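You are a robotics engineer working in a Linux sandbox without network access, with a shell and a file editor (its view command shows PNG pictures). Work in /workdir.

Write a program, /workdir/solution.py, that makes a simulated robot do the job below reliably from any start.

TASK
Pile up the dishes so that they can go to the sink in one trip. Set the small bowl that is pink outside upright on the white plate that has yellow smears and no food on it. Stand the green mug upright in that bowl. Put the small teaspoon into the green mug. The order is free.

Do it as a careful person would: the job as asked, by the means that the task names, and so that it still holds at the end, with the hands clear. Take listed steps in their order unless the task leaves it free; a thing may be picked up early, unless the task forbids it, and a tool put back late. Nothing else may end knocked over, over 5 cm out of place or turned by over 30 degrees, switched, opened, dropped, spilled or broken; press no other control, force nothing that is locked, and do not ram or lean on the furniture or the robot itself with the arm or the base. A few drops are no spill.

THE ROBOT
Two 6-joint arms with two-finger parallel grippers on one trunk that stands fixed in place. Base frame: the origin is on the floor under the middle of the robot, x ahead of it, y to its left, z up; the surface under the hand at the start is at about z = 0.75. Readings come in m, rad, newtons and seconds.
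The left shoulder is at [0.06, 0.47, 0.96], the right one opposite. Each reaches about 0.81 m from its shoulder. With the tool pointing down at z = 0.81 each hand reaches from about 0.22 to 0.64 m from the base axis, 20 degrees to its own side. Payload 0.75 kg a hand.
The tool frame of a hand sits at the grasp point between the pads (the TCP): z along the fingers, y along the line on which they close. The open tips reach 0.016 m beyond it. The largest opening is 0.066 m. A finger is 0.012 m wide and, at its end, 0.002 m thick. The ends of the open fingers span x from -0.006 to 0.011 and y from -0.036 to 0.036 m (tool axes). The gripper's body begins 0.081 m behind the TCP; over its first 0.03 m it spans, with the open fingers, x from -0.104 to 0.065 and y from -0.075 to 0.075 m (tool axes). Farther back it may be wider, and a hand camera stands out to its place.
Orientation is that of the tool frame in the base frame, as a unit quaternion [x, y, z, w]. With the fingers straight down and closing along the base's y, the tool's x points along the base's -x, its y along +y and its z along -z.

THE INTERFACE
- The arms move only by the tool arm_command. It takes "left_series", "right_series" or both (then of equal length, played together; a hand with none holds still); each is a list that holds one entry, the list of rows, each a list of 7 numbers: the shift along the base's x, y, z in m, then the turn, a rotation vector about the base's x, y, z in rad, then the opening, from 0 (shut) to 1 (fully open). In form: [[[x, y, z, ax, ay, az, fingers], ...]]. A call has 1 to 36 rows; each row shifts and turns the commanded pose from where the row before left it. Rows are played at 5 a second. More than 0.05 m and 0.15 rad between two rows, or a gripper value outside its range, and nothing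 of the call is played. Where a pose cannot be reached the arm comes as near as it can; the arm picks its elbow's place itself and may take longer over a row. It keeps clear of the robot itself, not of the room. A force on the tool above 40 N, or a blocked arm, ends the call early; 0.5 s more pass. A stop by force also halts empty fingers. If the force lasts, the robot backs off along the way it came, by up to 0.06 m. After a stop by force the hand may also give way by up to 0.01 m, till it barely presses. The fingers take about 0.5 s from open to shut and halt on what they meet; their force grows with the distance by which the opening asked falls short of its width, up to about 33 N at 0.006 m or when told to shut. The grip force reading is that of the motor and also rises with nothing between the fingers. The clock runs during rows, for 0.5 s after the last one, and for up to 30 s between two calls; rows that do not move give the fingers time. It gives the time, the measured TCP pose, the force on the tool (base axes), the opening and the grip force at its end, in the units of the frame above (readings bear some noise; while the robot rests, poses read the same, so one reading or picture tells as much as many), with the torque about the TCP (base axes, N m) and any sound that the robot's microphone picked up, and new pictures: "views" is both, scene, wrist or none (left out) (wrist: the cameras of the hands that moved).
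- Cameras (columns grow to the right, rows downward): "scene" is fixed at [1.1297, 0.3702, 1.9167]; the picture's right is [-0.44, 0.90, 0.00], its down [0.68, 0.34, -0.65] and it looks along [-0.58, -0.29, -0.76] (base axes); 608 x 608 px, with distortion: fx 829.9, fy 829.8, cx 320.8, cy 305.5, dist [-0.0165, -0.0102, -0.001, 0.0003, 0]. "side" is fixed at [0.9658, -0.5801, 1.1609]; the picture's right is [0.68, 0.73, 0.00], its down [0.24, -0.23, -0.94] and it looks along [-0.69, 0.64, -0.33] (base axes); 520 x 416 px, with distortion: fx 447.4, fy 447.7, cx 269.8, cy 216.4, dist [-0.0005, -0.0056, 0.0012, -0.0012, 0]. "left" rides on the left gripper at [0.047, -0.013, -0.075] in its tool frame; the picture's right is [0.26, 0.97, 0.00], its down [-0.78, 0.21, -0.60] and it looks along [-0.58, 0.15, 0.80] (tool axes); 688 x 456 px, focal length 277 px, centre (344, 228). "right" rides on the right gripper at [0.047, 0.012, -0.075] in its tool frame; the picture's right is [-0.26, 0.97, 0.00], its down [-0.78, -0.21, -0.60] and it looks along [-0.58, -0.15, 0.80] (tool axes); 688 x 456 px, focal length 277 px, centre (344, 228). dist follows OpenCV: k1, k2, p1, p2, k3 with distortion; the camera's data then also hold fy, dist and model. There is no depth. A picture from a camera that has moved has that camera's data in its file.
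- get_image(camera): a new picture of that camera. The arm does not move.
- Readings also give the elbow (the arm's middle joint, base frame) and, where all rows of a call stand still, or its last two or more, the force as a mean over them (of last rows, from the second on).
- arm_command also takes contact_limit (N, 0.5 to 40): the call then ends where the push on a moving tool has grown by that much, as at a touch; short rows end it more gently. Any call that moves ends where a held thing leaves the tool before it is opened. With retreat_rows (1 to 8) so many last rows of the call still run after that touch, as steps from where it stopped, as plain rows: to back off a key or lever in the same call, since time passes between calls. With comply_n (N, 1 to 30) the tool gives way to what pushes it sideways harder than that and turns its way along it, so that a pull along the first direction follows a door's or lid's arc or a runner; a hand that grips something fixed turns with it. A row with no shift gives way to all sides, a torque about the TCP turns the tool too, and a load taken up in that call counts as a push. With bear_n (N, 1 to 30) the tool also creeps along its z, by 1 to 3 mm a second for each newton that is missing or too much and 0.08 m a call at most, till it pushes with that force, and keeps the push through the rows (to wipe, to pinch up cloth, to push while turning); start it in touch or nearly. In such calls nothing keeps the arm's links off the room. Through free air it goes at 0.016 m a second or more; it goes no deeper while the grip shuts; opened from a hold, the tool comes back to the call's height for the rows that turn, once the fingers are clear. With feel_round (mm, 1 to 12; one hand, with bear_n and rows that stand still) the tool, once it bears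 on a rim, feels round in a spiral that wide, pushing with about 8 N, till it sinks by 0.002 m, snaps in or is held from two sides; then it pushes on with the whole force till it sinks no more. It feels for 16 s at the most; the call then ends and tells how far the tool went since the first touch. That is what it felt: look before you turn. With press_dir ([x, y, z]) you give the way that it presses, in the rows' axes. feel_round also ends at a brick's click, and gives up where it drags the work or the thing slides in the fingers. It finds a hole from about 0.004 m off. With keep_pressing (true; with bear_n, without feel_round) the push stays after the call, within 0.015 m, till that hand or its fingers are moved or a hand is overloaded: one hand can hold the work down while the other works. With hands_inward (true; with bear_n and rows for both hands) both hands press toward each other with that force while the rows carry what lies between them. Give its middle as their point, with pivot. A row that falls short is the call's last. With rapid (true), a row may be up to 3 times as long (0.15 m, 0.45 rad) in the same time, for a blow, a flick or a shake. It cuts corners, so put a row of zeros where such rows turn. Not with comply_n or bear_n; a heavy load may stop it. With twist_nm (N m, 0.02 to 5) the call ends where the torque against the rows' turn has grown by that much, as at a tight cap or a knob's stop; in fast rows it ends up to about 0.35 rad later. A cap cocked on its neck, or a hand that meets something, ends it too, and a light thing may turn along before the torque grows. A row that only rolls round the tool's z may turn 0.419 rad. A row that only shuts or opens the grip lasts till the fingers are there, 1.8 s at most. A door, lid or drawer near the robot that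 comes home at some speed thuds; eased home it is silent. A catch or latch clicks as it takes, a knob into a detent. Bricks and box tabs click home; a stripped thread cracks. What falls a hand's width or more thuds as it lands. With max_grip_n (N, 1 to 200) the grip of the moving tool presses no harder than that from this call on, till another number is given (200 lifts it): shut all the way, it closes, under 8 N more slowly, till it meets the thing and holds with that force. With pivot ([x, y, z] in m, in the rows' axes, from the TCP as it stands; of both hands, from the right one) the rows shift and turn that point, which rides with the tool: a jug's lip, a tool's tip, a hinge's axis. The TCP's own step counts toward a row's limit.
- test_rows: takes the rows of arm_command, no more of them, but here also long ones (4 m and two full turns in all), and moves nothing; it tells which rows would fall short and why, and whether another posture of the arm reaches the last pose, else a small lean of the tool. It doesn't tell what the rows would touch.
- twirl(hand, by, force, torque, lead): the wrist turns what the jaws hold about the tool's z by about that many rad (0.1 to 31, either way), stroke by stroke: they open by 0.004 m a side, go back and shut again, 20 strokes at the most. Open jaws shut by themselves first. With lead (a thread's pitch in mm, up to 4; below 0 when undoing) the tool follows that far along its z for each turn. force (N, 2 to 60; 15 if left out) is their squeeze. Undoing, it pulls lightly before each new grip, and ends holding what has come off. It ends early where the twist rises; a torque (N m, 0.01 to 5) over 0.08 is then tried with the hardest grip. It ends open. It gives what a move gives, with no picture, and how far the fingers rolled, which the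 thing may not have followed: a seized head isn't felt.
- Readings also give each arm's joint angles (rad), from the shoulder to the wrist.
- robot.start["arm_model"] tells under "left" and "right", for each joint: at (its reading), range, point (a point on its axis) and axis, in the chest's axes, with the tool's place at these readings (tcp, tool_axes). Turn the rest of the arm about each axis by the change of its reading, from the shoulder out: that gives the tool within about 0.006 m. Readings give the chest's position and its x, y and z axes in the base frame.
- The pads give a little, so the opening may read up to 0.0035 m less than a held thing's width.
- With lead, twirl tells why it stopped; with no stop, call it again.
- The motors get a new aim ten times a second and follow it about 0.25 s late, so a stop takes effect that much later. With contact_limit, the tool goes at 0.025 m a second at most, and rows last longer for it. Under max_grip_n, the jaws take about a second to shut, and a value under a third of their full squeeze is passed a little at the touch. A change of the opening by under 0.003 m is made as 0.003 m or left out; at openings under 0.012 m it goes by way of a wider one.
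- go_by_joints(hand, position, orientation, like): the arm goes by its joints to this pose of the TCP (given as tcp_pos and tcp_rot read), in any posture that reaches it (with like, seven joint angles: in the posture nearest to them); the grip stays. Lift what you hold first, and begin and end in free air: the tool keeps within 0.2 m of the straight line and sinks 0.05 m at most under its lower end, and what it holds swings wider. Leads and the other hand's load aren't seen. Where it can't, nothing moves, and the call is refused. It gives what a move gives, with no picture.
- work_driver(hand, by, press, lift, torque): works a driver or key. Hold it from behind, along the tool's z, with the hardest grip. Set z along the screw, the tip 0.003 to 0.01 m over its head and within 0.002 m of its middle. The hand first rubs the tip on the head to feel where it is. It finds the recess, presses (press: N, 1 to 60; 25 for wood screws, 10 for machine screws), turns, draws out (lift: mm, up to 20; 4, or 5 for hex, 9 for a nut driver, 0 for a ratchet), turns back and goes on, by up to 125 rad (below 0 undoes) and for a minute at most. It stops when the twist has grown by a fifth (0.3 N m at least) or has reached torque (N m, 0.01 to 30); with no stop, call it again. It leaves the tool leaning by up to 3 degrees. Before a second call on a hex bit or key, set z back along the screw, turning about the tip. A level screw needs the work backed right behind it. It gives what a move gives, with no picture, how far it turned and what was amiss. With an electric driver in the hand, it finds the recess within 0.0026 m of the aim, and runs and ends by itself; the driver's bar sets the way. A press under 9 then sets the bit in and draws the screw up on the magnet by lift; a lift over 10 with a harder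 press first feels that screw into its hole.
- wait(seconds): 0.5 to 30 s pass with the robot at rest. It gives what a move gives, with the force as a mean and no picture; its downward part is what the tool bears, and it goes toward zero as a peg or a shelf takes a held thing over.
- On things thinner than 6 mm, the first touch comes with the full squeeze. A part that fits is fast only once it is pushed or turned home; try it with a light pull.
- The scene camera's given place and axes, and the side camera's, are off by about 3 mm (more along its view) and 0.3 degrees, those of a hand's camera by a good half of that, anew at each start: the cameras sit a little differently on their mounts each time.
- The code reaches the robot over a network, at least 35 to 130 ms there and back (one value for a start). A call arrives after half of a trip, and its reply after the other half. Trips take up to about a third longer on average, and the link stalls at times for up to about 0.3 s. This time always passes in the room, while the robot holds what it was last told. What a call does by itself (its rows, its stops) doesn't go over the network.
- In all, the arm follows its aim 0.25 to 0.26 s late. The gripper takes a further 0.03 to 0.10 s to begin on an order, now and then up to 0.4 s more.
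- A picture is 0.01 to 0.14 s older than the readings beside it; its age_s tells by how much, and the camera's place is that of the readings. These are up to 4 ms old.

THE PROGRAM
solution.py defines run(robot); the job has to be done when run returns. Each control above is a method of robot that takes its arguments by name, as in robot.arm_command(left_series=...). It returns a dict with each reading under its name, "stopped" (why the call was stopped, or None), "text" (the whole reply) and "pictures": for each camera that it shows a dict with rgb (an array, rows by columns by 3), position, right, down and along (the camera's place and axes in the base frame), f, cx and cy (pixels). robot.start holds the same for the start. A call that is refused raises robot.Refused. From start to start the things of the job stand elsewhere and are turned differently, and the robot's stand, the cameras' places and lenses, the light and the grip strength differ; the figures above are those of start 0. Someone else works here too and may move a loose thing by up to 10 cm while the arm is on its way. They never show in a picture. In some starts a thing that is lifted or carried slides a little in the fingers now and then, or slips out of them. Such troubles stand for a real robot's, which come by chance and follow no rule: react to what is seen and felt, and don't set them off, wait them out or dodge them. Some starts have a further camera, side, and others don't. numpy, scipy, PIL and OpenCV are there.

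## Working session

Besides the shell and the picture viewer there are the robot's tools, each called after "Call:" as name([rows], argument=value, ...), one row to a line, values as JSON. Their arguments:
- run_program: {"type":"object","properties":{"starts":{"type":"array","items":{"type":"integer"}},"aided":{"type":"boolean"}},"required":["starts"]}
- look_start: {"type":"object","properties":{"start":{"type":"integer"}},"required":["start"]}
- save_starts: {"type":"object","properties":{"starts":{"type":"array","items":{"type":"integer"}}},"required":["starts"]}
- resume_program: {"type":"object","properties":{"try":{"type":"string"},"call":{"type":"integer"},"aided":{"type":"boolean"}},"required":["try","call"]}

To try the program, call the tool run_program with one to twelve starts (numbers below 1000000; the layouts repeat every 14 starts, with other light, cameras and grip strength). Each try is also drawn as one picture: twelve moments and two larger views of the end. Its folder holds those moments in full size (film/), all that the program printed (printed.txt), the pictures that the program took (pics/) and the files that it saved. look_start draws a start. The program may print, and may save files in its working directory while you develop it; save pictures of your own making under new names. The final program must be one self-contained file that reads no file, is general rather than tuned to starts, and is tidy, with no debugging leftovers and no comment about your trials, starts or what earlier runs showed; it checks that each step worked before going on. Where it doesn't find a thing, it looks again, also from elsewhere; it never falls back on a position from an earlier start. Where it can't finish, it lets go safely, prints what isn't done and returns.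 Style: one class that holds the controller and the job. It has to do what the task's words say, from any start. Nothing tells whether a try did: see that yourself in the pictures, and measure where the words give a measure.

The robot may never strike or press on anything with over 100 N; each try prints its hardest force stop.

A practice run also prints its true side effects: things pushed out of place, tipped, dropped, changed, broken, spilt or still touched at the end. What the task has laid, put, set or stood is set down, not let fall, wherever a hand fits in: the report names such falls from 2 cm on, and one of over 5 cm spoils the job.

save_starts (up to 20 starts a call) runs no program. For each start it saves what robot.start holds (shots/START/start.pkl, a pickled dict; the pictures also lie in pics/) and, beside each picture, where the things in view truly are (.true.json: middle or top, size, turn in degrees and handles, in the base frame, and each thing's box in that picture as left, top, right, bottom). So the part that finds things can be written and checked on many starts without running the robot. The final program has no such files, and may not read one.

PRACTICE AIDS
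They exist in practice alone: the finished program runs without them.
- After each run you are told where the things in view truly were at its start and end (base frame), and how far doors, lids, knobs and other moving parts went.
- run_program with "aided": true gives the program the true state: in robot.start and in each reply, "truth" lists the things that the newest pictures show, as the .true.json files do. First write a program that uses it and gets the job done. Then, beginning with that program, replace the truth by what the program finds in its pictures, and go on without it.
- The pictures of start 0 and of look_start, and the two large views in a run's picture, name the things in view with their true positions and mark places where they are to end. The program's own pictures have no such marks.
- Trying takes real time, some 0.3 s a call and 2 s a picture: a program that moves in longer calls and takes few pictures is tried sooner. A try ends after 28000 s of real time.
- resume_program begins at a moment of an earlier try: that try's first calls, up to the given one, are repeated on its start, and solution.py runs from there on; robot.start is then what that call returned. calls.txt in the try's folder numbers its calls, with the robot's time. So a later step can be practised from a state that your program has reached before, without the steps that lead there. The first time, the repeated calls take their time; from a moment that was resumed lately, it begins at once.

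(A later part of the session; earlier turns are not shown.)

Call:
run_program(starts=[200,201,202,203,204,205,206,207,208,209])

```text
start 200: the program ran to its end; ended at 241 s after 154 calls; force stops 0; side effects: none; picture: runs/039_start200/film.png
truly, at the start (base frame, m): small bowl middle [0.412, 0.218, 0.781], turned 51.0 degrees; curry plate middle [0.35, -0.026, 0.764], turned 2.0 degrees; mug middle [0.589, 0.112, 0.797], turned -91.0 degrees; teaspoon middle [0.541, -0.087, 0.757], turned -175.0 degrees; tumbler middle [0.53, 0.395, 0.796], turned -90.0 degrees; bread crumb middle [0.61, 0.25, 0.752], turned -90.0 degrees; bread crumb middle [0.617, 0.261, 0.752], turned 10.0 degrees; mug middle [0.665, 0.375, 0.797], turned 110.0 degrees; toothpick holder middle [0.279, -0.261, 0.764], turned -46.0 degrees; holder cap middle [0.254, -0.284, 0.764], turned -49.0 degrees
truly, at the end (base frame, m): small bowl middle [0.354, -0.029, 0.786], turned 23.0 degrees; curry plate middle [0.35, -0.026, 0.764], turned 2.0 degrees; mug middle [0.349, -0.037, 0.821], turned -129.0 degrees; teaspoon middle [0.345, -0.01, 0.841], turned -36.0 degrees; jug lid middle [0.482, -0.502, 0.97], turned 28.0 degrees; water jug middle [0.46, -0.514, 0.859], turned 28.0 degrees; yoghurt plate middle [0.296, -0.605, 0.764], turned -15.0 degrees; jug lid middle [0.551, -0.67, 0.997], turned 2.0 degrees; holder cap middle [0.254, -0.284, 0.764], turned -49.0 degrees; toothpick holder middle [0.279, -0.261, 0.764], turned -46.0 degrees; tumbler middle [0.53, 0.395, 0.796], turned -90.0 degrees; water jug middle [0.529, -0.671, 0.869], turned 2.0 degrees

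start 201: the program ran to its end; ended at 524 s after 453 calls; force stops 0; side effects: none; picture: runs/039_start201/film.png
truly, at the start (base frame, m): small bowl middle [0.389, 0.251, 0.781], turned 11.0 degrees; curry plate middle [0.382, -0.108, 0.764], turned -100.0 degrees; mug middle [0.454, 0.084, 0.797], turned -3.0 degrees; teaspoon middle [0.619, -0.108, 0.757], turned 7.0 degrees; tumbler middle [0.53, 0.345, 0.796], turned -90.0 degrees; toothpick holder middle [0.279, -0.311, 0.764], turned -46.0 degrees; holder cap middle [0.255, -0.334, 0.764], turned -49.0 degrees; mug middle [0.665, 0.325, 0.797], turned 110.0 degrees; bread crumb middle [0.61, 0.2, 0.752], turned -90.0 degrees; bread crumb middle [0.617, 0.211, 0.752], turned 10.0 degrees
truly, at the end (base frame, m): small bowl middle [0.307, 0.216, 0.781], turned 10.0 degrees; curry plate middle [0.382, -0.108, 0.764], turned -100.0 degrees; mug middle [0.454, 0.084, 0.797], turned -3.0 degrees; teaspoon middle [0.619, -0.108, 0.757], turned 7.0 degrees; jug lid middle [0.482, -0.552, 0.97], turned 28.0 degrees; water jug middle [0.46, -0.564, 0.859], turned 28.0 degrees; holder cap middle [0.255, -0.334, 0.764], turned -49.0 degrees; toothpick holder middle [0.279, -0.311, 0.764], turned -46.0 degrees; yoghurt plate middle [0.296, -0.655, 0.764], turned -15.0 degrees; jug lid middle [0.551, -0.72, 0.997], turned 2.0 degrees; tumbler middle [0.53, 0.345, 0.796], turned -90.0 degrees
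Trouble: the fingers do not get round the bowl
Trouble: the fingers do not get round the bowl
Trouble: the fingers do not get round the bowl
Trouble: the fingers do not get round the bowl
Trouble: the fingers do not get round the bowl
Trouble: the fingers do not get round the bowl
Trouble: the fingers do not get round the bowl
Trouble: the fingers do not get round the bowl
Trouble: the fingers do not get round the bowl
Trouble: the fingers do not get round the bowl
Trouble: the fingers do not get round the bowl
Trouble: the fingers do not get round the bowl
Not done: the bowl was not seen in its place on the plate.
Not done: the mug was not seen in its place in the bowl.
Not done: the spoon was not seen in its place in the mug.

start 202: the program ran to its end; ended at 279 s after 194 calls; force stops 0; side effects: none; picture: runs/039_start202/film.png
truly, at the start (base frame, m): small bowl middle [0.33, 0.241, 0.781], turned 34.0 degrees; curry plate middle [0.288, -0.006, 0.764], turned -61.0 degrees; mug middle [0.659, 0.148, 0.797], turned 59.0 degrees; teaspoon middle [0.577, -0.072, 0.757], turned -107.0 degrees; toothpick holder middle [0.279, -0.211, 0.764], turned -46.0 degrees; holder cap middle [0.255, -0.234, 0.764], turned -49.0 degrees; jug lid middle [0.482, -0.452, 0.97], turned 28.0 degrees; water jug middle [0.46, -0.464, 0.859], turned 28.0 degrees; chicken scrap middle [0.63, -0.282, 0.765], turned -117.0 degrees
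truly, at the end (base frame, m): small bowl middle [0.285, -0.011, 0.786], turned 39.0 degrees; curry plate middle [0.288, -0.006, 0.764], turned -61.0 degrees; mug middle [0.293, -0.012, 0.822], turned -12.0 degrees; teaspoon middle [0.277, 0.004, 0.841], turned -139.0 degrees; jug lid middle [0.482, -0.452, 0.97], turned 28.0 degrees; water jug middle [0.46, -0.464, 0.859], turned 28.0 degrees; jug lid middle [0.551, -0.62, 0.997], turned 2.0 degrees; yoghurt plate middle [0.296, -0.555, 0.764], turned -15.0 degrees; water jug middle [0.529, -0.621, 0.869], turned 2.0 degrees; holder cap middle [0.255, -0.234, 0.764], turned -49.0 degrees; tumbler middle [0.53, 0.445, 0.796], turned -90.0 degrees; toothpick holder middle [0.279, -0.211, 0.764], turned -46.0 degrees
Trouble: the right arm was stopped: stopped in row 31 (right hand): the held thing left the tool; the commanded pose is now the measured one

start 203: the program ran to its end; ended at 179 s after 113 calls; force stops 0; side effects: none; picture: runs/039_start203/film.png
truly, at the start (base frame, m): small bowl middle [0.257, 0.155, 0.781], turned 169.0 degrees; curry plate middle [0.286, -0.118, 0.764], turned -103.0 degrees; mug middle [0.519, 0.141, 0.797], turned 76.0 degrees; teaspoon middle [0.576, -0.16, 0.757], turned -47.0 degrees; toothpick holder middle [0.279, -0.311, 0.764], turned -46.0 degrees; holder cap middle [0.254, -0.334, 0.764], turned -49.0 degrees; tumbler middle [0.53, 0.345, 0.796], turned -90.0 degrees
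truly, at the end (base frame, m): small bowl middle [0.288, -0.123, 0.786], turned 173.0 degrees; curry plate middle [0.286, -0.118, 0.764], turned -103.0 degrees; mug middle [0.287, -0.114, 0.821], turned 90.0 degrees; teaspoon middle [0.299, -0.147, 0.845], turned 163.0 degrees; jug lid middle [0.482, -0.552, 0.97], turned 28.0 degrees; water jug middle [0.46, -0.564, 0.859], turned 28.0 degrees; holder cap middle [0.254, -0.334, 0.764], turned -49.0 degrees; toothpick holder middle [0.279, -0.311, 0.764], turned -46.0 degrees; yoghurt plate middle [0.296, -0.655, 0.764], turned -15.0 degrees; jug lid middle [0.551, -0.72, 0.997], turned 2.0 degrees; tumbler middle [0.53, 0.345, 0.796], turned -90.0 degrees

start 204: the program ran to its end; ended at 228 s after 139 calls; force stops 0; side effects: none; picture: runs/039_start204/film.png
truly, at the start (base frame, m): small bowl middle [0.278, 0.146, 0.781], turned 94.0 degrees; curry plate middle [0.34, -0.224, 0.764], turned -120.0 degrees; mug middle [0.648, -0.099, 0.797], turned -139.0 degrees; teaspoon middle [0.621, -0.366, 0.757], turned -176.0 degrees; tumbler middle [0.53, 0.245, 0.796], turned -90.0 degrees; toothpick holder middle [0.279, -0.411, 0.764], turned -46.0 degrees; holder cap middle [0.255, -0.434, 0.764], turned -49.0 degrees; mug middle [0.665, 0.225, 0.797], turned 110.0 degrees
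truly, at the end (base frame, m): small bowl middle [0.341, -0.217, 0.786], turned 80.0 degrees; curry plate middle [0.34, -0.224, 0.764], turned -120.0 degrees; mug middle [0.341, -0.224, 0.822], turned -88.0 degrees; teaspoon middle [0.325, -0.2, 0.844], turned -68.0 degrees; jug lid middle [0.482, -0.652, 0.97], turned 28.0 degrees; holder cap middle [0.255, -0.434, 0.764], turned -49.0 degrees; toothpick holder middle [0.279, -0.411, 0.764], turned -46.0 degrees; water jug middle [0.46, -0.664, 0.859], turned 28.0 degrees; yoghurt plate middle [0.296, -0.755, 0.764], turned -15.0 degrees
Trouble: the right arm was stopped: stopped in row 28 (right hand): the held thing left the tool; the commanded pose is now the measured one

start 205: the program ran to its end; ended at 191 s after 126 calls; force stops 0; side effects: none; picture: runs/039_start205/film.png
truly, at the start (base frame, m): small bowl middle [0.328, 0.2, 0.781], turned -44.0 degrees; curry plate middle [0.303, -0.177, 0.764], turned -85.0 degrees; mug middle [0.566, 0.007, 0.797], turned 92.0 degrees; teaspoon middle [0.56, -0.215, 0.757], turned 66.0 degrees; tumbler middle [0.53, 0.295, 0.796], turned -90.0 degrees; toothpick holder middle [0.279, -0.361, 0.764], turned -46.0 degrees; bread crumb middle [0.61, 0.15, 0.752], turned -90.0 degrees; holder cap middle [0.255, -0.384, 0.764], turned -49.0 degrees; mug middle [0.665, 0.275, 0.797], turned 110.0 degrees
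truly, at the end (base frame, m): small bowl middle [0.307, -0.176, 0.786], turned -102.0 degrees; curry plate middle [0.303, -0.177, 0.764], turned -85.0 degrees; mug middle [0.304, -0.167, 0.821], turned 111.0 degrees; teaspoon middle [0.322, -0.187, 0.838], turned 165.0 degrees; jug lid middle [0.482, -0.602, 0.97], turned 28.0 degrees; holder cap middle [0.255, -0.384, 0.764], turned -49.0 degrees; water jug middle [0.46, -0.614, 0.859], turned 28.0 degrees; toothpick holder middle [0.279, -0.361, 0.764], turned -46.0 degrees; yoghurt plate middle [0.296, -0.705, 0.764], turned -15.0 degrees; jug lid middle [0.551, -0.77, 0.997], turned 2.0 degrees

start 206: the program ran to its end; ended at 212 s after 142 calls; force stops 0; side effects: none; picture: runs/039_start206/film.png
truly, at the start (base frame, m): small bowl middle [0.278, -0.033, 0.781], turned 32.0 degrees; curry plate middle [0.342, -0.304, 0.764], turned 53.0 degrees; mug middle [0.524, -0.231, 0.797], turned -90.0 degrees; teaspoon middle [0.616, -0.245, 0.757], turned 98.0 degrees; toothpick holder middle [0.279, -0.511, 0.764], turned -46.0 degrees; holder cap middle [0.255, -0.534, 0.764], turned -49.0 degrees; tumbler middle [0.53, 0.145, 0.796], turned -90.0 degrees; bread crumb middle [0.61, 0.0, 0.752], turned -90.0 degrees
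truly, at the end (base frame, m): small bowl middle [0.344, -0.298, 0.786], turned 2.0 degrees; curry plate middle [0.342, -0.304, 0.764], turned 53.0 degrees; mug middle [0.346, -0.307, 0.821], turned -72.0 degrees; teaspoon middle [0.331, -0.272, 0.841], turned -59.0 degrees; toothpick holder middle [0.279, -0.511, 0.764], turned -46.0 degrees; holder cap middle [0.255, -0.534, 0.764], turned -49.0 degrees; jug lid middle [0.482, -0.752, 0.97], turned 28.0 degrees; water jug middle [0.46, -0.764, 0.859], turned 28.0 degrees
Trouble: the right arm was stopped: stopped in row 13 (right hand): the held thing left the tool; the commanded pose is now the measured one

start 207: the program ran to its end; ended at 210 s after 129 calls; force stops 0; side effects: none; picture: runs/039_start207/film.png
truly, at the start (base frame, m): small bowl middle [0.422, 0.145, 0.781], turned 34.0 degrees; curry plate middle [0.301, -0.099, 0.764], turned 79.0 degrees; mug middle [0.643, 0.088, 0.797], turned -134.0 degrees; teaspoon middle [0.529, -0.125, 0.757], turned 50.0 degrees; toothpick holder middle [0.279, -0.261, 0.764], turned -46.0 degrees; holder cap middle [0.255, -0.284, 0.764], turned -49.0 degrees; bread crumb middle [0.598, 0.247, 0.752], turned 60.0 degrees; tumbler middle [0.53, 0.395, 0.796], turned -90.0 degrees; jug lid middle [0.482, -0.502, 0.97], turned 28.0 degrees; bread crumb middle [0.614, 0.237, 0.752], turned -40.0 degrees; bread crumb middle [0.61, 0.25, 0.752], turned -90.0 degrees; bread crumb middle [0.617, 0.261, 0.752], turned 10.0 degrees; water jug middle [0.46, -0.514, 0.859], turned 28.0 degrees
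truly, at the end (base frame, m): small bowl middle [0.303, -0.103, 0.786], turned 18.0 degrees; curry plate middle [0.301, -0.099, 0.764], turned 79.0 degrees; mug middle [0.294, -0.101, 0.821], turned 162.0 degrees; teaspoon middle [0.324, -0.109, 0.839], turned 178.0 degrees; jug lid middle [0.482, -0.502, 0.97], turned 28.0 degrees; water jug middle [0.46, -0.514, 0.859], turned 28.0 degrees; yoghurt plate middle [0.296, -0.605, 0.764], turned -15.0 degrees; jug lid middle [0.551, -0.67, 0.997], turned 2.0 degrees; holder cap middle [0.255, -0.284, 0.764], turned -49.0 degrees; toothpick holder middle [0.279, -0.261, 0.764], turned -46.0 degrees; water jug middle [0.529, -0.671, 0.869], turned 2.0 degrees; tumbler middle [0.53, 0.395, 0.796], turned -90.0 degrees
Trouble: the left arm was stopped: stopped in row 14 (left hand): the held thing left the tool; the commanded pose is now the measured one

start 208: the program ran to its end; ended at 169 s after 110 calls; force stops 0; side effects: none; picture: runs/039_start208/film.png
truly, at the start (base frame, m): small bowl middle [0.432, 0.154, 0.781], turned 103.0 degrees; curry plate middle [0.291, -0.086, 0.764], turned -72.0 degrees; mug middle [0.517, -0.064, 0.797], turned -84.0 degrees; teaspoon middle [0.653, -0.121, 0.757], turned -19.0 degrees; tumbler middle [0.53, 0.345, 0.796], turned -90.0 degrees; toothpick holder middle [0.279, -0.311, 0.764], turned -46.0 degrees; holder cap middle [0.255, -0.334, 0.764], turned -49.0 degrees; bread crumb middle [0.61, 0.2, 0.752], turned -90.0 degrees; mug middle [0.665, 0.325, 0.797], turned 110.0 degrees; jug lid middle [0.482, -0.552, 0.97], turned 28.0 degrees
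truly, at the end (base frame, m): small bowl middle [0.298, -0.087, 0.786], turned 76.0 degrees; curry plate middle [0.291, -0.086, 0.764], turned -72.0 degrees; mug middle [0.295, -0.096, 0.821], turned -102.0 degrees; teaspoon middle [0.29, -0.059, 0.844], turned -53.0 degrees; jug lid middle [0.482, -0.552, 0.97], turned 28.0 degrees; water jug middle [0.46, -0.564, 0.859], turned 28.0 degrees; holder cap middle [0.255, -0.334, 0.764], turned -49.0 degrees; toothpick holder middle [0.279, -0.311, 0.764], turned -46.0 degrees; yoghurt plate middle [0.296, -0.655, 0.764], turned -15.0 degrees; jug lid middle [0.551, -0.72, 0.997], turned 2.0 degrees; tumbler middle [0.53, 0.345, 0.796], turned -90.0 degrees

start 209: the program ran to its end; ended at 292 s after 189 calls; force stops 0; side effects: none; picture: runs/039_start209/film.png
truly, at the start (base frame, m): small bowl middle [0.342, 0.226, 0.781], turned 90.0 degrees; curry plate middle [0.335, -0.065, 0.764], turned -178.0 degrees; mug middle [0.58, 0.105, 0.797], turned -122.0 degrees; teaspoon middle [0.625, -0.204, 0.757], turned -177.0 degrees; toothpick holder middle [0.279, -0.311, 0.764], turned -46.0 degrees; holder cap middle [0.254, -0.334, 0.764], turned -49.0 degrees; tumbler middle [0.53, 0.345, 0.796], turned -90.0 degrees
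truly, at the end (base frame, m): small bowl middle [0.34, -0.072, 0.786], turned 67.0 degrees; curry plate middle [0.335, -0.065, 0.764], turned -178.0 degrees; mug middle [0.333, -0.077, 0.821], turned -154.0 degrees; teaspoon middle [0.366, -0.068, 0.844], turned -176.0 degrees; jug lid middle [0.482, -0.552, 0.97], turned 28.0 degrees; water jug middle [0.46, -0.564, 0.859], turned 28.0 degrees; holder cap middle [0.254, -0.334, 0.764], turned -49.0 degrees; toothpick holder middle [0.279, -0.311, 0.764], turned -46.0 degrees; yoghurt plate middle [0.296, -0.655, 0.764], turned -15.0 degrees; jug lid middle [0.551, -0.72, 0.997], turned 2.0 degrees; tumbler middle [0.53, 0.345, 0.796], turned -90.0 degrees
```

```bash
cd /workdir && ls && ls runs | tail -15 && cat runs/039_start201/printed.txt && ls runs/039_start201 runs/039_start201/pics | head -80
```

```text
bak
build.sh
dev_b1.py
dev_c1.py
dev_e1.py
dev_f1.py
dev_f2.py
dev_f3.py
dev_f4.py
dev_g1.py
dev_g2.py
dev_g3.py
dev_g4.py
dev_g5.py
dev_g6.py
dev_g7.py
dev_h1.py
dev_h2.py
dev_h3.py
dev_h4.py
dev_h5.py
dev_h6.py
dev_k1.py
dev_k2.py
dev_k3.py
dev_k4.py
dev_k5.py
dev_k6.py
dev_k7.py
dev_k8.py
dev_kin.py
dev_lib.py
dev_log.py
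dev_m1.py
dev_m10.py
dev_m2.py
dev_m3.py
dev_m4.py
dev_m5.py
dev_m6.py
dev_m7.py
dev_m8.py
dev_m9.py
dev_n1.py
dev_n2.py
dev_n3.py
dev_p1.py
dev_p2.py
dev_p3.py
dev_p4.py
dev_p5.py
dev_p6.py
dev_p7.py
dev_plan.py
dev_plan2.py
dev_plan3.py
dev_plan4.py
dev_q1.py
dev_s1.py
dev_s2.py
dev_s3.py
dev_s4.py
dev_s5.py
dev_s6.py
dev_s7.py
dev_s8.py
dev_s9.py
dev_show.py
dev_t1.py
dev_t2.py
dev_truth.py
dev_v1.py
dev_v2.py
dev_v3.py
dev_view.py
dev_vis.py
dev_w.py
dev_w1.py
dev_w2.py
dev_w3.py
edit.py
mkexp.py
pics
runs
shots
show.sh
slips.sh
solution.py
src
start0
viz
038_start132
038_start133
038_start134
038_start135
038_start136
039_start200
039_start201
039_start202
039_start203
039_start204
039_start205
039_start206
039_start207
039_start208
039_start209
Trouble: the fingers do not get round the bowl
Trouble: the fingers do not get round the bowl
Trouble: the fingers do not get round the bowl
Trouble: the fingers do not get round the bowl
Trouble: the fingers do not get round the bowl
Trouble: the fingers do not get round the bowl
Trouble: the fingers do not get round the bowl
Trouble: the fingers do not get round the bowl
Trouble: the fingers do not get round the bowl
Trouble: the fingers do not get round the bowl
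Trouble: the fingers do not get round the bowl
Trouble: the fingers do not get round the bowl
Not done: the bowl was not seen in its place on the plate.
Not done: the mug was not seen in its place in the bowl.
Not done: the spoon was not seen in its place in the mug.
runs/039_start201:
calls.txt
film
film.png
pics
printed.txt
solution.py

runs/039_start201/pics:
000_left.json
000_left.png
000_right.json
000_right.png
000_scene.json
000_scene.png
000_side.json
000_side.png
004_scene.json
004_scene.png
007_scene.json
007_scene.png
008_left.json
008_left.png
010_scene.json
010_scene.png
011_left.json
011_left.png
013_scene.json
013_scene.png
014_left.json
014_left.png
016_scene.json
016_scene.png
017_left.json
017_left.png
024_scene.json
024_scene.png
025_left.json
025_left.png
034_scene.json
034_scene.png
035_left.json
035_left.png
044_scene.json
044_scene.png
045_left.json
045_left.png
053_scene.json
053_scene.png
055_scene.json
055_scene.png
056_left.json
056_left.png
058_scene.json
058_scene.png
059_left.json
059_left.png
066_scene.json
066_scene.png
067_left.json
067_left.png
076_scene.json
076_scene.png
077_left.json
077_left.png
086_scene.json
086_scene.png
087_left.json
087_left.png
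095_scene.json
095_scene.png
097_scene.json
097_scene.png
098_left.json
098_left.png
100_scene.json
100_scene.png
101_left.json
101_left.png
108_scene.json
```

```bash
cd /workdir && cat src/d_job.py
```

```text
# ------------------------------------------------------------------- the job

class DishPiler:
    """Sees the dishes, moves the arms and does the job.

    A step that does not go as expected raises RuntimeError; the hand then lets
    go safely and the job goes on from a fresh look at the table.
    """

    def __init__(self, robot):
        self.robot = robot
        self.joints, self.gap = {}, {}
        self.take_readings(robot.start)
        self.sliding = {hand: np.zeros(6) for hand in HANDS}
        self.beyond = {hand: lead(self.joints[hand], self.sliding[hand]) for hand in HANDS}
        self.opening = {hand: 1.0 for hand in HANDS}
        # Where each tool truly is beside its reading, how sure that is, and in which posture it was found.
        self.error = {hand: np.r_[-0.006 * UP, 0.0, 0.0, 0.0] for hand in HANDS}
        self.doubt = {hand: np.diag(np.square([0.008] * 3 + [0.04] * 3)) for hand in HANDS}
        self.checked_at = dict(self.joints)
        self.checks = {hand: [(self.joints[hand], self.error[hand], self.doubt[hand])] for hand in HANDS}
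        self.casts = {}
        self.things = {}
        self.backdrop, self.clutter = None, MAST
        self.handle_votes = np.zeros(72)
        self.held = None
        self.spoon_put = False
        self.spoon_found, self.false_spoons = None, []
        self.vain_searches, self.reseatings = 0, 0

    # ---- motion

    def take_readings(self, reply):
        for hand, side in zip(HANDS, (-1, 1)):
            self.joints[hand] = np.array(reply[hand + '_joint angles'])[[0, 1, 3, 4, 5, 6]] * (side, 1, 1, side, 1, side)
            self.gap[hand] = reply[hand + '_finger_gap']

    def tool(self, hand):
        return nudged(forward(hand, self.joints[hand]), self.error[hand])

    def solve(self, hand, tools):
        return inverse(hand, nudged(tools, -self.error[hand]))

    def send(self, hand, moves, openings=None):
        """Play rows. False if they were cut short by a force."""
        rows = np.c_[moves, np.full(len(moves), self.opening[hand]) if openings is None else openings]
        for part in np.array_split(rows, (len(rows) + 35) // 36):
            reply = self.robot.arm_command(**{hand + '_series': [part.tolist()]})
            self.take_readings(reply)
            if reply['stopped']:
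                self.beyond[hand] = np.zeros(6)
                if 'force' in reply['stopped']:
                    return False
                raise RuntimeError(f'the {hand} arm was stopped: {reply["stopped"]}')
        return True

    def set_gap(self, hand, gap, sink=0.0):
        """Open or shut the fingers gently, while the tool sinks by the given depth."""
        self.opening[hand] = gap / FULL_GAP
        for depth in (sink, sink / 2, 0.0):
            moves = np.outer((0.5, 0.5, 0.0, 0.0, 0.0), np.r_[-depth * UP, 0.0, 0.0, 0.0])
            openings = np.linspace(min(self.gap[hand] / FULL_GAP, 1.0), self.opening[hand], 5)[[1, 2, 3, 4, 4]]
            if self.send(hand, moves, openings):
                return
        raise RuntimeError(f'the {hand} fingers are held up')

    def follow(self, hand, path, speed):
        """Go along a joint path, with the aim ahead of the joints by their sag and friction."""
        path = np.vstack([self.joints[hand], path])
        heavy = self.held and self.held.name in ROUND and stretch(path[0]) > 0 and path[:, 1].min() < path[0, 1] - 0.005
        legs = stair(hand, path) if heavy else [path]
        for _ in range(6):
            path = np.concatenate([paced(hand, leg, speed) for leg in legs])
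            sliding = [self.sliding[hand]]
            for step in np.diff(path, axis=0):
                sliding.append(np.clip(sliding[-1] + step / 0.002, -1, 1))
            beyond = np.vstack([self.beyond[hand], lead(path, np.array(sliding))[1:]])
            self.sliding[hand], self.beyond[hand] = sliding[-1], beyond[-1]
            aims = forward(hand, path + beyond)
            moves = np.c_[np.diff(aims[:, :3, 3], axis=0), turn_between(aims[:-1], aims[1:])]
            pieces = np.maximum(np.linalg.norm(moves[:, :3], axis=1) / 0.048,
                                np.linalg.norm(moves[:, 3:], axis=1) / 0.145).astype(int) + 1
            if self.send(hand, np.repeat(moves / pieces[:, None], pieces, axis=0)):
                return
            # Only in a stretched arm can such a force be mere friction.
            if self.joints[hand][2] > STRETCHED_ELBOW:
                break
            reached = np.linalg.norm(path[:-1] - self.joints[hand], axis=1).argmin()
            legs = stair(hand, np.vstack([self.joints[hand], path[reached + 1:]]))
        raise RuntimeError(f'the {hand} arm is held up')

    def settle(self, hand, goal, tolerance=0.003):
        tolerance += 0.003 * stretch(self.joints[hand])
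        for _ in range(3):
            tool = self.tool(hand)
            if max(np.linalg.norm(goal[:3, 3] - tool[:3, 3]), 0.12 * np.linalg.norm(turn_between(tool, goal))) < tolerance:
                return
            errors = self.solve(hand, goal) - self.joints[hand]
            self.follow(hand, self.joints[hand] + errors * (np.abs(errors) > 0.002), 0.015)

    def smooth(self, path):
        return strain(path).max() < MOST_STRAIN and np.abs(np.diff(path, axis=0)).max() < 0.6

    def glide(self, hand, goal, speed=0.015, tolerance=0.003):
        """Move the tool along a straight line."""
        path = self.solve(hand, straight(self.tool(hand), goal))
        if not self.smooth(path):
            raise RuntimeError(f'the {hand} arm cannot go straight there')
        self.follow(hand, path, speed)
        self.settle(hand, goal, tolerance)

    def travel(self, hand, goal):
        """Swing to a posture, raised by the shoulder over all that stands on the table."""
        path = np.linspace(self.joints[hand], goal, 40)
        points = np.r_[BODY, FINGERS]
        obstacles = np.r_[self.obstacles()[1:], TABLE_TOP]
        if self.held:
            points = np.r_[points, placed(self.held.pose, underside(self.held.name))]
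        else:
            obstacles[-1, 3] += 0.1
        tools = forward(hand, path)
        far = (np.linalg.norm(tools[:, :3, 3] - tools[[0, -1], None, :3, 3], axis=-1).max(1) > 0.05).any()
        lifted = path.copy()
        for _ in range(4 * far):
            tools = nudged(forward(hand, lifted), self.error[hand])
            rises = ramped(rise_over(placed(tools, points), obstacles, 0.04), tools[:, :3, 3])
            lifted[:, 1] -= rises / np.maximum(np.linalg.norm((tools[:, :3, 3] - SHOULDER[hand])[:, :2], axis=1), 0.3)
        self.follow(hand, np.vstack([lifted, goal]), 0.02 if self.held else 0.04)

    def swing(self, hand, goal):
        """Travel to a tool pose, going by the check of the hand that was made in the most similar posture."""
        joints = self.solve(hand, goal)
        self.checked_at[hand], self.error[hand], self.doubt[hand] = min(
            self.checks[hand][1:] or self.checks[hand], key=lambda check: np.linalg.norm((check[0] - joints) * (1, 1, 1, 1, 1, 0.2)))
        joints = self.solve(hand, goal)
        if strain(joints) > MOST_STRAIN:
            raise RuntimeError(f'the {hand} arm does not reach that far')
        self.travel(hand, joints)

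    def park(self, hand):
        if np.abs(self.joints[hand] - PARKED).max() > 0.1:
            self.travel(hand, PARKED)

    def land(self, hand, expected, beyond):
        """Lower the tool in short steps till it is borne, or is `beyond` the height at which it should be.
        The push that builds up is taken off again. Gives how far above that height the tool ends."""
        heights = [self.tool(hand)[2, 3]]
        while heights[-1] > expected - beyond:
            self.follow(hand, self.solve(hand, shifted(self.tool(hand), -0.004 * UP)), 0.01)
            heights.append(self.tool(hand)[2, 3])
            steps = 2 if heights[-1] < expected + 0.007 else 4
            if len(heights) > steps and (sunk := heights[-1 - steps] - heights[-1]) < 0.0015 * steps:
                self.send(hand, np.r_[(0.004 * steps - sunk) * UP, 0.0, 0.0, 0.0][None])
                break
        return heights[-1] - expected

    # ---- seeing

    def snap(self, camera):
        view = make_view(self.robot.get_image(camera=camera)['pictures'][camera], self.casts.get(camera), camera in HANDS)
        self.casts[camera] = view.cast
        if camera in HANDS:
            view.mount = np.linalg.inv(forward(camera, self.joints[camera])) @ view.camera
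            view.camera = self.tool(camera) @ view.mount
        return view

    def standing(self):
        """The round things that are not in the hand, uppermost first."""
        return {name: self.things[name] for name in ('mug', 'bowl', 'plate')
                if name in self.things and not (self.held and self.held.name == name)}

    def stacked(self, name):
        """Whether a thing is too near the middle of its support to be beside it."""
        support = self.standing().get(SUPPORT.get(name))
        return support is not None and name in self.things and apart(self.things[name], support) < 0.085

    def uncovered(self, view, name):
        """A view without what stands or is held in front of a round thing."""
        order = ['mug', 'bowl', 'plate']
        if name == 'mug' and self.stacked(name):
            view = within_bowl(view, self.things['bowl'])
        if self.held and self.held.name in order:
            order.insert(0, order.pop(order.index(self.held.name)))
        return behind(view, {other: self.things[other] for other in order[:order.index(name)] if other in self.things})

    def freedom(self, name, spread):
        """Spreads of a standing thing's pose; a mug in the bowl may lean."""
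        if name == 'mug' and self.stacked(name):
            return np.array([0.002, 0.002, 0.001, 0.04, 0.04, 1e-5])
        return np.array([spread, spread, 1e-5, 1e-5, 1e-5, 1e-5])

    def relocate(self, view, name, area, least):
        """Search an area for a round thing and note its place; False if it does not show there."""
        view = self.uncovered(view, name)
        found = [frame for frame, score in find_round(view, name, area) if score > least]
        if name == 'plate' and not self.stacked('bowl'):
            found = [frame for frame in found for yellow, food in [plate_marks(view, frame)] if yellow > 0.02 and food < 0.1]
        if not found:
            return False
        known = self.things.get(name, found[0])
        self.things[name] = found[0] @ pose(rotation=about('z', yaw_of(known) - yaw_of(found[0])))
        if name == 'mug' and apart(known, found[0]) > (0.08 if self.stacked(name) else 0.01):
            self.handle_votes[:] = 0.0
        return True

    def seated_mug(self, *views):
        """How the mug leans in the bowl, where it can only rock about its middle,
        and whether the views clearly favour that over the pose noted so far."""
        noted = self.things['mug']
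        seat = pose(self.things['bowl'][:3, 3] + ROUND['bowl'].floor * UP, about('z', yaw_of(noted))) @ MUG_SEAT
        middle = pose(ROUND['mug'].height / 2 * UP)
        views = [self.uncovered(view, 'mug') for view in views]

        def score(frames, slack):
            return sum(2 * evidence(view, 'mug', frames, slack) if view.on_hand else evidence(view, 'mug', frames, slack // 2)
                       for view in views)

        found = best_pose(score, lambda x: nudged(seat @ middle, x) @ np.linalg.inv(middle), (0.002, 0.002, 0.001, 0.2, 0.2, 1e-5))
        return found, score(found, 4) > max(score(noted, 4) + 0.1, 0.45)

    def rest_on_support(self, view, name):
        """Slide a thing along the line of sight to the height of what it stands on, and fit it there."""
        if name == 'mug' and self.stacked(name):
            self.things[name] = self.seated_mug(view)[0]
        else:
            frame = self.things[name]
            height = TABLE + ROUND['plate'].floor * self.stacked(name)
            sight = view.camera[:3, 3] - frame[:3, 3]
            self.things[name] = shifted(frame, sight * (height - frame[2, 3]) / sight[2])
        self.things[name] = refined(self.uncovered(view, name), name, self.things[name], self.freedom(name, 0.01))[0]

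    def note_handle(self, view):
        """Turn the mug's frame toward where the views so far show its handle."""
        votes = self.handle_votes + handle_evidence(view, self.things['mug'])
        best = sum(np.roll(votes, step) for step in (-1, 0, 0, 1)).argmax()
        self.handle_votes = np.roll(votes, -best)
        self.things['mug'] = self.things['mug'] @ pose(rotation=about('z', circle(72)[best]))

    def note_spoon(self, view, area, least=0.5):
        """Note the most spoon-like thing in an area that has not turned out to be something else."""
        for frame, score in find_spoons(behind(view, self.standing(), 4), area):
            if score > least and all(np.abs(frame - false).max() > 0.15 or apart(frame, false) > 0.01 for false in self.false_spoons):
                self.things['spoon'] = self.spoon_found = frame
                return True
        return False

    def survey(self):
        """Find everything on the table with both arms out of the way."""
        for hand in HANDS:
            self.park(hand)
        view = self.snap('scene')
        for name in ('mug', 'bowl', 'plate'):
            known = self.things.get(name)
            if known is not None and self.relocate(view, name, around(known, 0.04), 0.15):
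                continue
            if not self.relocate(view, name, WORK_AREA, 0.2):
                self.things.pop(name, None)
        for name in reversed(self.standing()):
            self.rest_on_support(view, name)
        if 'mug' in self.things:
            self.note_handle(view)

        clutter, free = find_clutter(behind(view, self.standing(), 4))
        self.backdrop, self.clutter = view, np.r_[MAST, clutter]
        known = self.things.pop('spoon', None)
        if not self.note_spoon(free, SPOON_AREA) and known is not None and not self.spoon_put:
            self.note_spoon(free, around(known, 0.07), 0.2)

    def look(self, hand):
        """Fit the hand's true pose, what it holds and what stands around to the scene
        picture and the hand's own. Gives, for each camera, the round things it bears out."""
        scene, wrist = self.snap('scene'), self.snap(hand)
        read, mount = forward(hand, self.joints[hand]), wrist.mount
        moved = np.abs(self.joints[hand] - self.checked_at[hand]).max()
        doubt = self.doubt[hand] + np.diag(np.square([min(0.001 + 0.006 * moved, 0.006)] * 3
                                                     + [min(0.01 + 0.03 * moved, 0.035)] * 3))
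        error, held = self.error[hand], self.held if self.held and self.held.name in ROUND else None

        background = wrist
        if held:
            downward = np.r_[-read[2, :3] * (1, 0, 1) * SLIDE[held.name], 0.0, 0.0, 0.0]
            in_hand = np.diag(np.square([0.003, 0.002, 0.003, 0.08, 0.08, 0.05])) + np.outer(downward, downward)
< truncated lines 285-445 >
... options[0].cost > 4.0:
            spots, costs = self.free_spots(name)
            options.append(self.cheapest('relay', name, spots, 3.0 + costs + self.onward_costs(name, spots, goals)))
        best = min(options, key=lambda option: option.cost)
        if best.cost == np.inf:
            self.false_spoons += [self.spoon_found] * (name == 'spoon')
            raise RuntimeError(f'no hand can bring the {name} to the {SUPPORT[name]}')
        return best

    # ---- handling

    def approach(self, name, aside):
        """Bring open fingers just above a thing, following the thing if it has been moved."""
        for _ in range(4):
            plan, planned = self.plan(name, aside), self.things[name]
            hand = plan.hand
            self.park(HANDS[hand == 'left'])
            if name == 'spoon' and plan.way == 'direct':
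                # Shut fingers will hide the mug, so the hand is checked against it now.
                self.opening[hand] = 1.0
                tool = shifted(plan.goal @ plan.hold, 0.13 * UP)
                camera_up = tool @ pose(rotation=about('z', np.pi * (tool[2, 0] < 0)))
                self.swing(hand, camera_up if strain(self.solve(hand, camera_up)) < 1.2 else tool)
                self.look(hand)
            skew = np.linalg.norm(turn_between(plan.hold, plan.take))
            self.opening[hand] = max(OPEN_GAP[name], 0.03 / np.cos(skew)) / FULL_GAP
            self.swing(hand, shifted(standing_off(planned @ plan.take), 0.015 * UP))
            for _ in range(4):
                self.sight(hand, name)
                if apart(self.things[name], planned) > 0.03 or np.linalg.norm(turn_between(self.things[name], planned)) > 0.3:
                    break
                above, tool = raised(self.things[name] @ plan.take, HOVER[name]), self.tool(hand)
                if np.linalg.norm((above - tool)[:3, 3]) < 0.012 and np.linalg.norm(turn_between(above, tool)) < 0.1:
                    return plan
                self.glide(hand, above, tolerance=0.005)
        raise RuntimeError(f'the {name} does not stay in its place')

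    def sight(self, hand, name, height_known=False):
        """Make sure of a thing's place, as the hand's own camera sees it."""
        if name == 'spoon':
            view = behind(self.snap(hand), self.standing(), 4)
            spreads = (0.014, 0.012, 0.002 if height_known else 0.006, 0.06, 0.05, 0.07)
            spoon = fitted_spoon(view, levelled(self.things[name]), spreads)
            if spoon is not None:
                self.things[name] = spoon
                return
            self.false_spoons.append(self.spoon_found)
        elif name in self.look(hand).anywhere:
            return
        raise RuntimeError(f'the {name} is not where it was')

    def reach(self, name, plan):
        """Bring the open fingers round a thing. For the spoon they feel for the table."""
        hand = plan.hand
        for _ in range(3):
            grasp = self.things[name] @ plan.take
            self.glide(hand, raised(grasp, 0.018 if name == 'spoon' else 0.04), tolerance=0.004)
            if name == 'spoon':
                self.land(hand, grasp[2, 3], 0.02)
                lowest = placed(self.tool(hand), TIPS * (1, self.gap[hand], 1))[:, 2].min()
                self.error[hand] = self.error[hand] + np.r_[(TABLE - lowest) * UP, 0.0, 0.0, 0.0]
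            else:
                self.glide(hand, grasp, 0.01)
            self.sight(hand, name, height_known=True)
            tool = self.tool(hand)
            miss = (self.things[name] @ plan.take - tool)[:3, 3]
            if np.linalg.norm(miss) < 0.012 and abs(miss @ tool[:3, 1]) < 0.007:
                return
            self.glide(hand, raised(tool, HOVER[name]), tolerance=0.02)
            if np.linalg.norm(miss) > 0.04:
                break
        raise RuntimeError(f'the fingers do not get round the {name}')

    def pick(self, name, plan):
        hand = plan.hand
        # For the flat spoon the fingertips have to stay on the table as they shut.
        self.set_gap(hand, 0.0, (name == 'spoon') * (0.003 + abs(self.tool(hand)[2, 1]) * self.gap[hand] / 2))
        if not HOLDING_GAP < self.gap[hand] < WIDEST_HOLD[name]:
            raise RuntimeError(f'the fingers did not shut on the {name} as they should')
        # The pads centre and align the thing; within their plane it stays as it lay.
        tool = self.tool(hand)
        off = np.linalg.inv(tool) @ self.things[name] @ plan.take
        off = nudged(np.eye(4), np.r_[off[:3, 3], turn_between(np.eye(4), off)] * (1, 0, 1, 0, 1, 0))
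        origin = self.things[name] @ plan.take @ np.linalg.inv(plan.hold)
        if name in ROUND and self.joints[hand][2] < LIFTING_ELBOW and not self.stacked(name):
            # A dish that is too far out to be lifted is first slid nearer.
            inward = 0.04 * unit((SHOULDER[hand] - tool[:3, 3]) * (1, 1, 0))
            self.glide(hand, shifted(tool, inward), 0.03, 0.02)
            origin = shifted(origin, inward)
        self.held = SimpleNamespace(hand=hand, name=name, pose=off @ np.linalg.inv(plan.hold),
                                    overlap=overlap(name, plan.hold), origin=origin)
        self.glide(hand, shifted(self.tool(hand), 0.025 * UP), 0.01, 0.01)
        self.check_hold()

    def check_hold(self):
        """Look at the held thing, which may have slid in the fingers."""
        held = self.held
        if self.gap[held.hand] < HOLDING_GAP:
            raise RuntimeError(f'the {held.name} has slipped out of the fingers')
        seen = self.look(held.hand)
        tool = self.tool(held.hand)
        frame = tool @ held.pose
        if held.name == 'spoon' and hangs(frame) and clearance(placed(frame, SPOON[-1:]), self.obstacles()) > 0.005:
            if (swung := swung_spoon(seen.scene, self.backdrop, tool, frame)) is not None:
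                held.pose = np.linalg.inv(tool) @ swung
        self.things[held.name] = tool @ held.pose
        return seen

    def held_badly(self):
        """Whether a dish has slid down to the fingertips."""
        held = self.held
        return held.name in ROUND and overlap(held.name, np.linalg.inv(held.pose)) < min(held.overlap - 0.008, 0.014)

    def carry(self, goals, height):
        """Bring the held thing to a height above the best of these poses, and give that pose's index."""
        hand, name, hold = self.held.hand, self.held.name, np.linalg.inv(self.held.pose)
        costs, joints = self.hold_costs(hand, name, goals, hold[None], 1.15)
        costs = costs[:, 0] + 0.3 * np.square(joints[:, 0] - self.joints[hand])[:, 3:].sum(1)
        for best in [index for index in np.argsort(costs) if costs[index] < np.inf]:
            above = shifted(goals[best], height * UP)
            if hangs(above) or hangs(self.things[name]):
                self.swing(hand, above @ hold)
            elif (path := self.route(hand, name, hold, self.things[name], above)) is not None:
                self.follow(hand, path, 0.02)
            else:
                continue
            self.settle(hand, above @ hold)
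            return best
        raise RuntimeError(f'the {name} cannot be carried to its place')

    def deliver(self, spot=None):
        """Carry the held thing to its support, or else to a spot on the table, and set it down."""
        hand, name = self.held.hand, self.held.name
        support = SUPPORT[name] if spot is None else None

        def goals():
            return resting_poses(name, self.things[support]) if support else spot[None]

        hover = ROUND[support].height - ROUND[support].floor + 0.025 if support else 0.025
        best = self.carry(goals(), hover + 0.04 * (support == 'mug'))
        for _ in range(4):
            seen = self.check_hold()
            if support and support not in seen.anywhere:
                raise RuntimeError(f'the {support} is not where it was')
            goal = goals()[best]
            if apart(self.things[name], goal) > 0.02 or np.linalg.norm(turn_between(self.things[name], goal)) > 0.25:
                best = self.carry(goals(), hover)
            elif apart(self.things[name], goal) > 0.006 or self.things[name][2, 3] > goal[2, 3] + hover + 0.02:
                self.glide(hand, shifted(goal, hover * UP) @ np.linalg.inv(self.held.pose))
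            else:
                break
        else:
            raise RuntimeError(f'the {name} does not come to rest above its place')
        self.glide(hand, shifted(goal, 0.022 * UP) @ np.linalg.inv(self.held.pose), 0.012)
        self.check_hold()
        if apart(goals()[best], goal) > 0.015:
            raise RuntimeError(f'the {support} has moved')
        goal = goals()[best] @ np.linalg.inv(self.held.pose)
        self.glide(hand, shifted(goal, 0.01 * UP), 0.008)
        # A push through the spoon would rock the mug, so the spoon is let go just short of the floor.
        self.land(hand, goal[2, 3] + 0.007 * (support == 'mug'), 0.0)
        self.let_go(hand)
        self.spoon_put |= support == 'mug'

    def let_go(self, hand):
        if self.held:
            self.things[self.held.name] = self.tool(hand) @ self.held.pose
        self.held = None
        self.set_gap(hand, min(max(self.gap[hand] + 0.023, 0.03), FULL_GAP))
        self.glide(hand, raised(self.tool(hand), 0.05), 0.012, 0.02)

    def put_back(self, hand):
        self.glide(hand, shifted(self.tool(hand), 0.03 * UP), tolerance=0.02)
        self.check_hold()
        self.deliver(self.held.origin)

    def put_down(self, hand):
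        tool = self.tool(hand)
        self.land(hand, tool[2, 3] + TABLE - placed(tool @ self.held.pose, underside(self.held.name))[:, 2].min(), 0.0)
        self.let_go(hand)

    def back_off(self):
        """After a trouble: put what is still held back, or else straight down, and draw the hand away."""
        for hand in HANDS:
            if np.abs(self.joints[hand] - PARKED).max() < 0.1:
                continue
            for remedy in (self.put_back, self.put_back, self.put_down, self.put_down, self.let_go):
                with suppress(RuntimeError, self.robot.Refused):
                    self.send(hand, np.zeros((2, 6)))
                    (remedy if self.held and self.gap[hand] > HOLDING_GAP else self.let_go)(hand)
                    break

    # ---- the steps

    def vantage(self, target, distance):
        """Look down on a point with the camera of whichever hand gets there best."""
        yaw, tilt, short = grid(circle(24), np.radians([10, 20, 30, 40, 50]), (0.0, 0.18, 0.36)).T
        cameras = target + distance * (UP + short[:, None] * heading(yaw))
        tools = pose(cameras, about('z', yaw) @ about('y', np.pi + tilt)) @ pose(-CAMERA)
        room = clearance(placed(tools, np.r_[BODY, FINGERS]), self.obstacles())
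        joints = {hand: self.solve(hand, tools) for hand in HANDS}
        costs = {hand: strain(angles) + 0.3 * stretch(angles) + (tilt - 0.45 - short) ** 2 + short + 9 * (room < 0.04)
                 for hand, angles in joints.items()}
        hand = min(HANDS, key=lambda hand: costs[hand].min())
        if costs[hand].min() > 1.3:
            return None
        self.park(HANDS[hand == 'left'])
        self.opening[hand] = 1.0
        self.swing(hand, tools[costs[hand].argmin()])
        return self.look(hand)

    def search(self, name):
        """Look for a thing from above, with the hands' cameras."""
        for target in on_level(((0.33, 0.6), (-0.3, 0.31)), 0.2):
            seen = self.vantage(target[:3, 3], 0.32)
            area = around(target, 0.22)
            if seen and (self.note_spoon(seen.wrist, area) if name == 'spoon' else self.relocate(seen.wrist, name, area, 0.3)):
                if name != 'spoon':
                    self.rest_on_support(seen.wrist, name)
                return
        self.false_spoons = []
        self.vain_searches += 1
        raise RuntimeError(f'the {name} was not found')

    def sits(self, name):
        """Whether the bowl or the mug stands upright amid its support."""
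        return (self.stacked(name) and apart(self.things[name], self.things[SUPPORT[name]]) < 0.022
                and tilt_of(self.things[name]) < 10 + 2 * self.reseatings)

    def undone(self):
        """The things that are not in their places yet, in the order in which they are to be moved."""
        self.survey()
        for name in ('plate', 'bowl', 'mug'):
            if name not in self.things:
                self.search(name)
        spoon_in_doubt = self.spoon_put or 'spoon' not in self.things
        for distance, aside in ((0.16, 0.0), (0.15, 0.025), (0.15, -0.025)):
            if self.sits('bowl') and self.stacked('mug') and (spoon_in_doubt or not self.sits('mug')):
                seen = self.vantage(self.things['mug'][:3, 3] + (0.0, aside, ROUND['mug'].height), distance)
                if spoon_in_doubt:
                    spoon = seen and spoon_in_mug(seen.wrist, self.things['mug'])
                    self.spoon_put, spoon_in_doubt = spoon is not None, spoon is None
                    if self.spoon_put:
                        self.things['spoon'] = spoon
        left = [name for name in ('bowl', 'mug') if not self.sits(name)]
        return left + ['spoon'] * bool(left or not self.spoon_put)

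    def move(self, name):
        """Bring a thing to its place, or a step nearer to it."""
        aside = name == 'bowl' and self.stacked('mug')
        if aside:
            name = 'mug'
        if name not in self.things:
            self.search(name)
        if name == 'mug' and self.handle_votes[0] < 0.1:
            self.vantage(self.things[name][:3, 3] + ROUND[name].height * UP, 0.2)
        plan = self.approach(name, aside)
        if name == 'mug' and self.stacked(name):
            self.reseatings += 1
            if self.spoon_put:
                self.things.pop('spoon', None)
        self.reach(name, plan)
        self.pick(name, plan)
        if self.held_badly() and self.held.origin[2, 3] < TABLE + 0.01:
            self.deliver(self.held.origin)
        else:
            self.deliver(plan.goal if plan.way == 'relay' else None)

    def run(self):
        left = list(SUPPORT)
        for moves_left in range(MOST_MOVES, -1, -1):
            try:
                left = self.undone()
                if not left or not moves_left:
                    break
                self.move(left[0])
            except (RuntimeError, self.robot.Refused) as trouble:
                print('Trouble:', trouble)
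                self.back_off()
                if self.vain_searches == 2:
                    break
        for hand in HANDS:
            with suppress(RuntimeError, self.robot.Refused):
                self.park(hand)
        for name in left:
            print(f'Not done: the {name} was not seen in its place {"on" if name == "bowl" else "in"} the {SUPPORT[name]}.')


def run(robot):
    DishPiler(robot).run()
```

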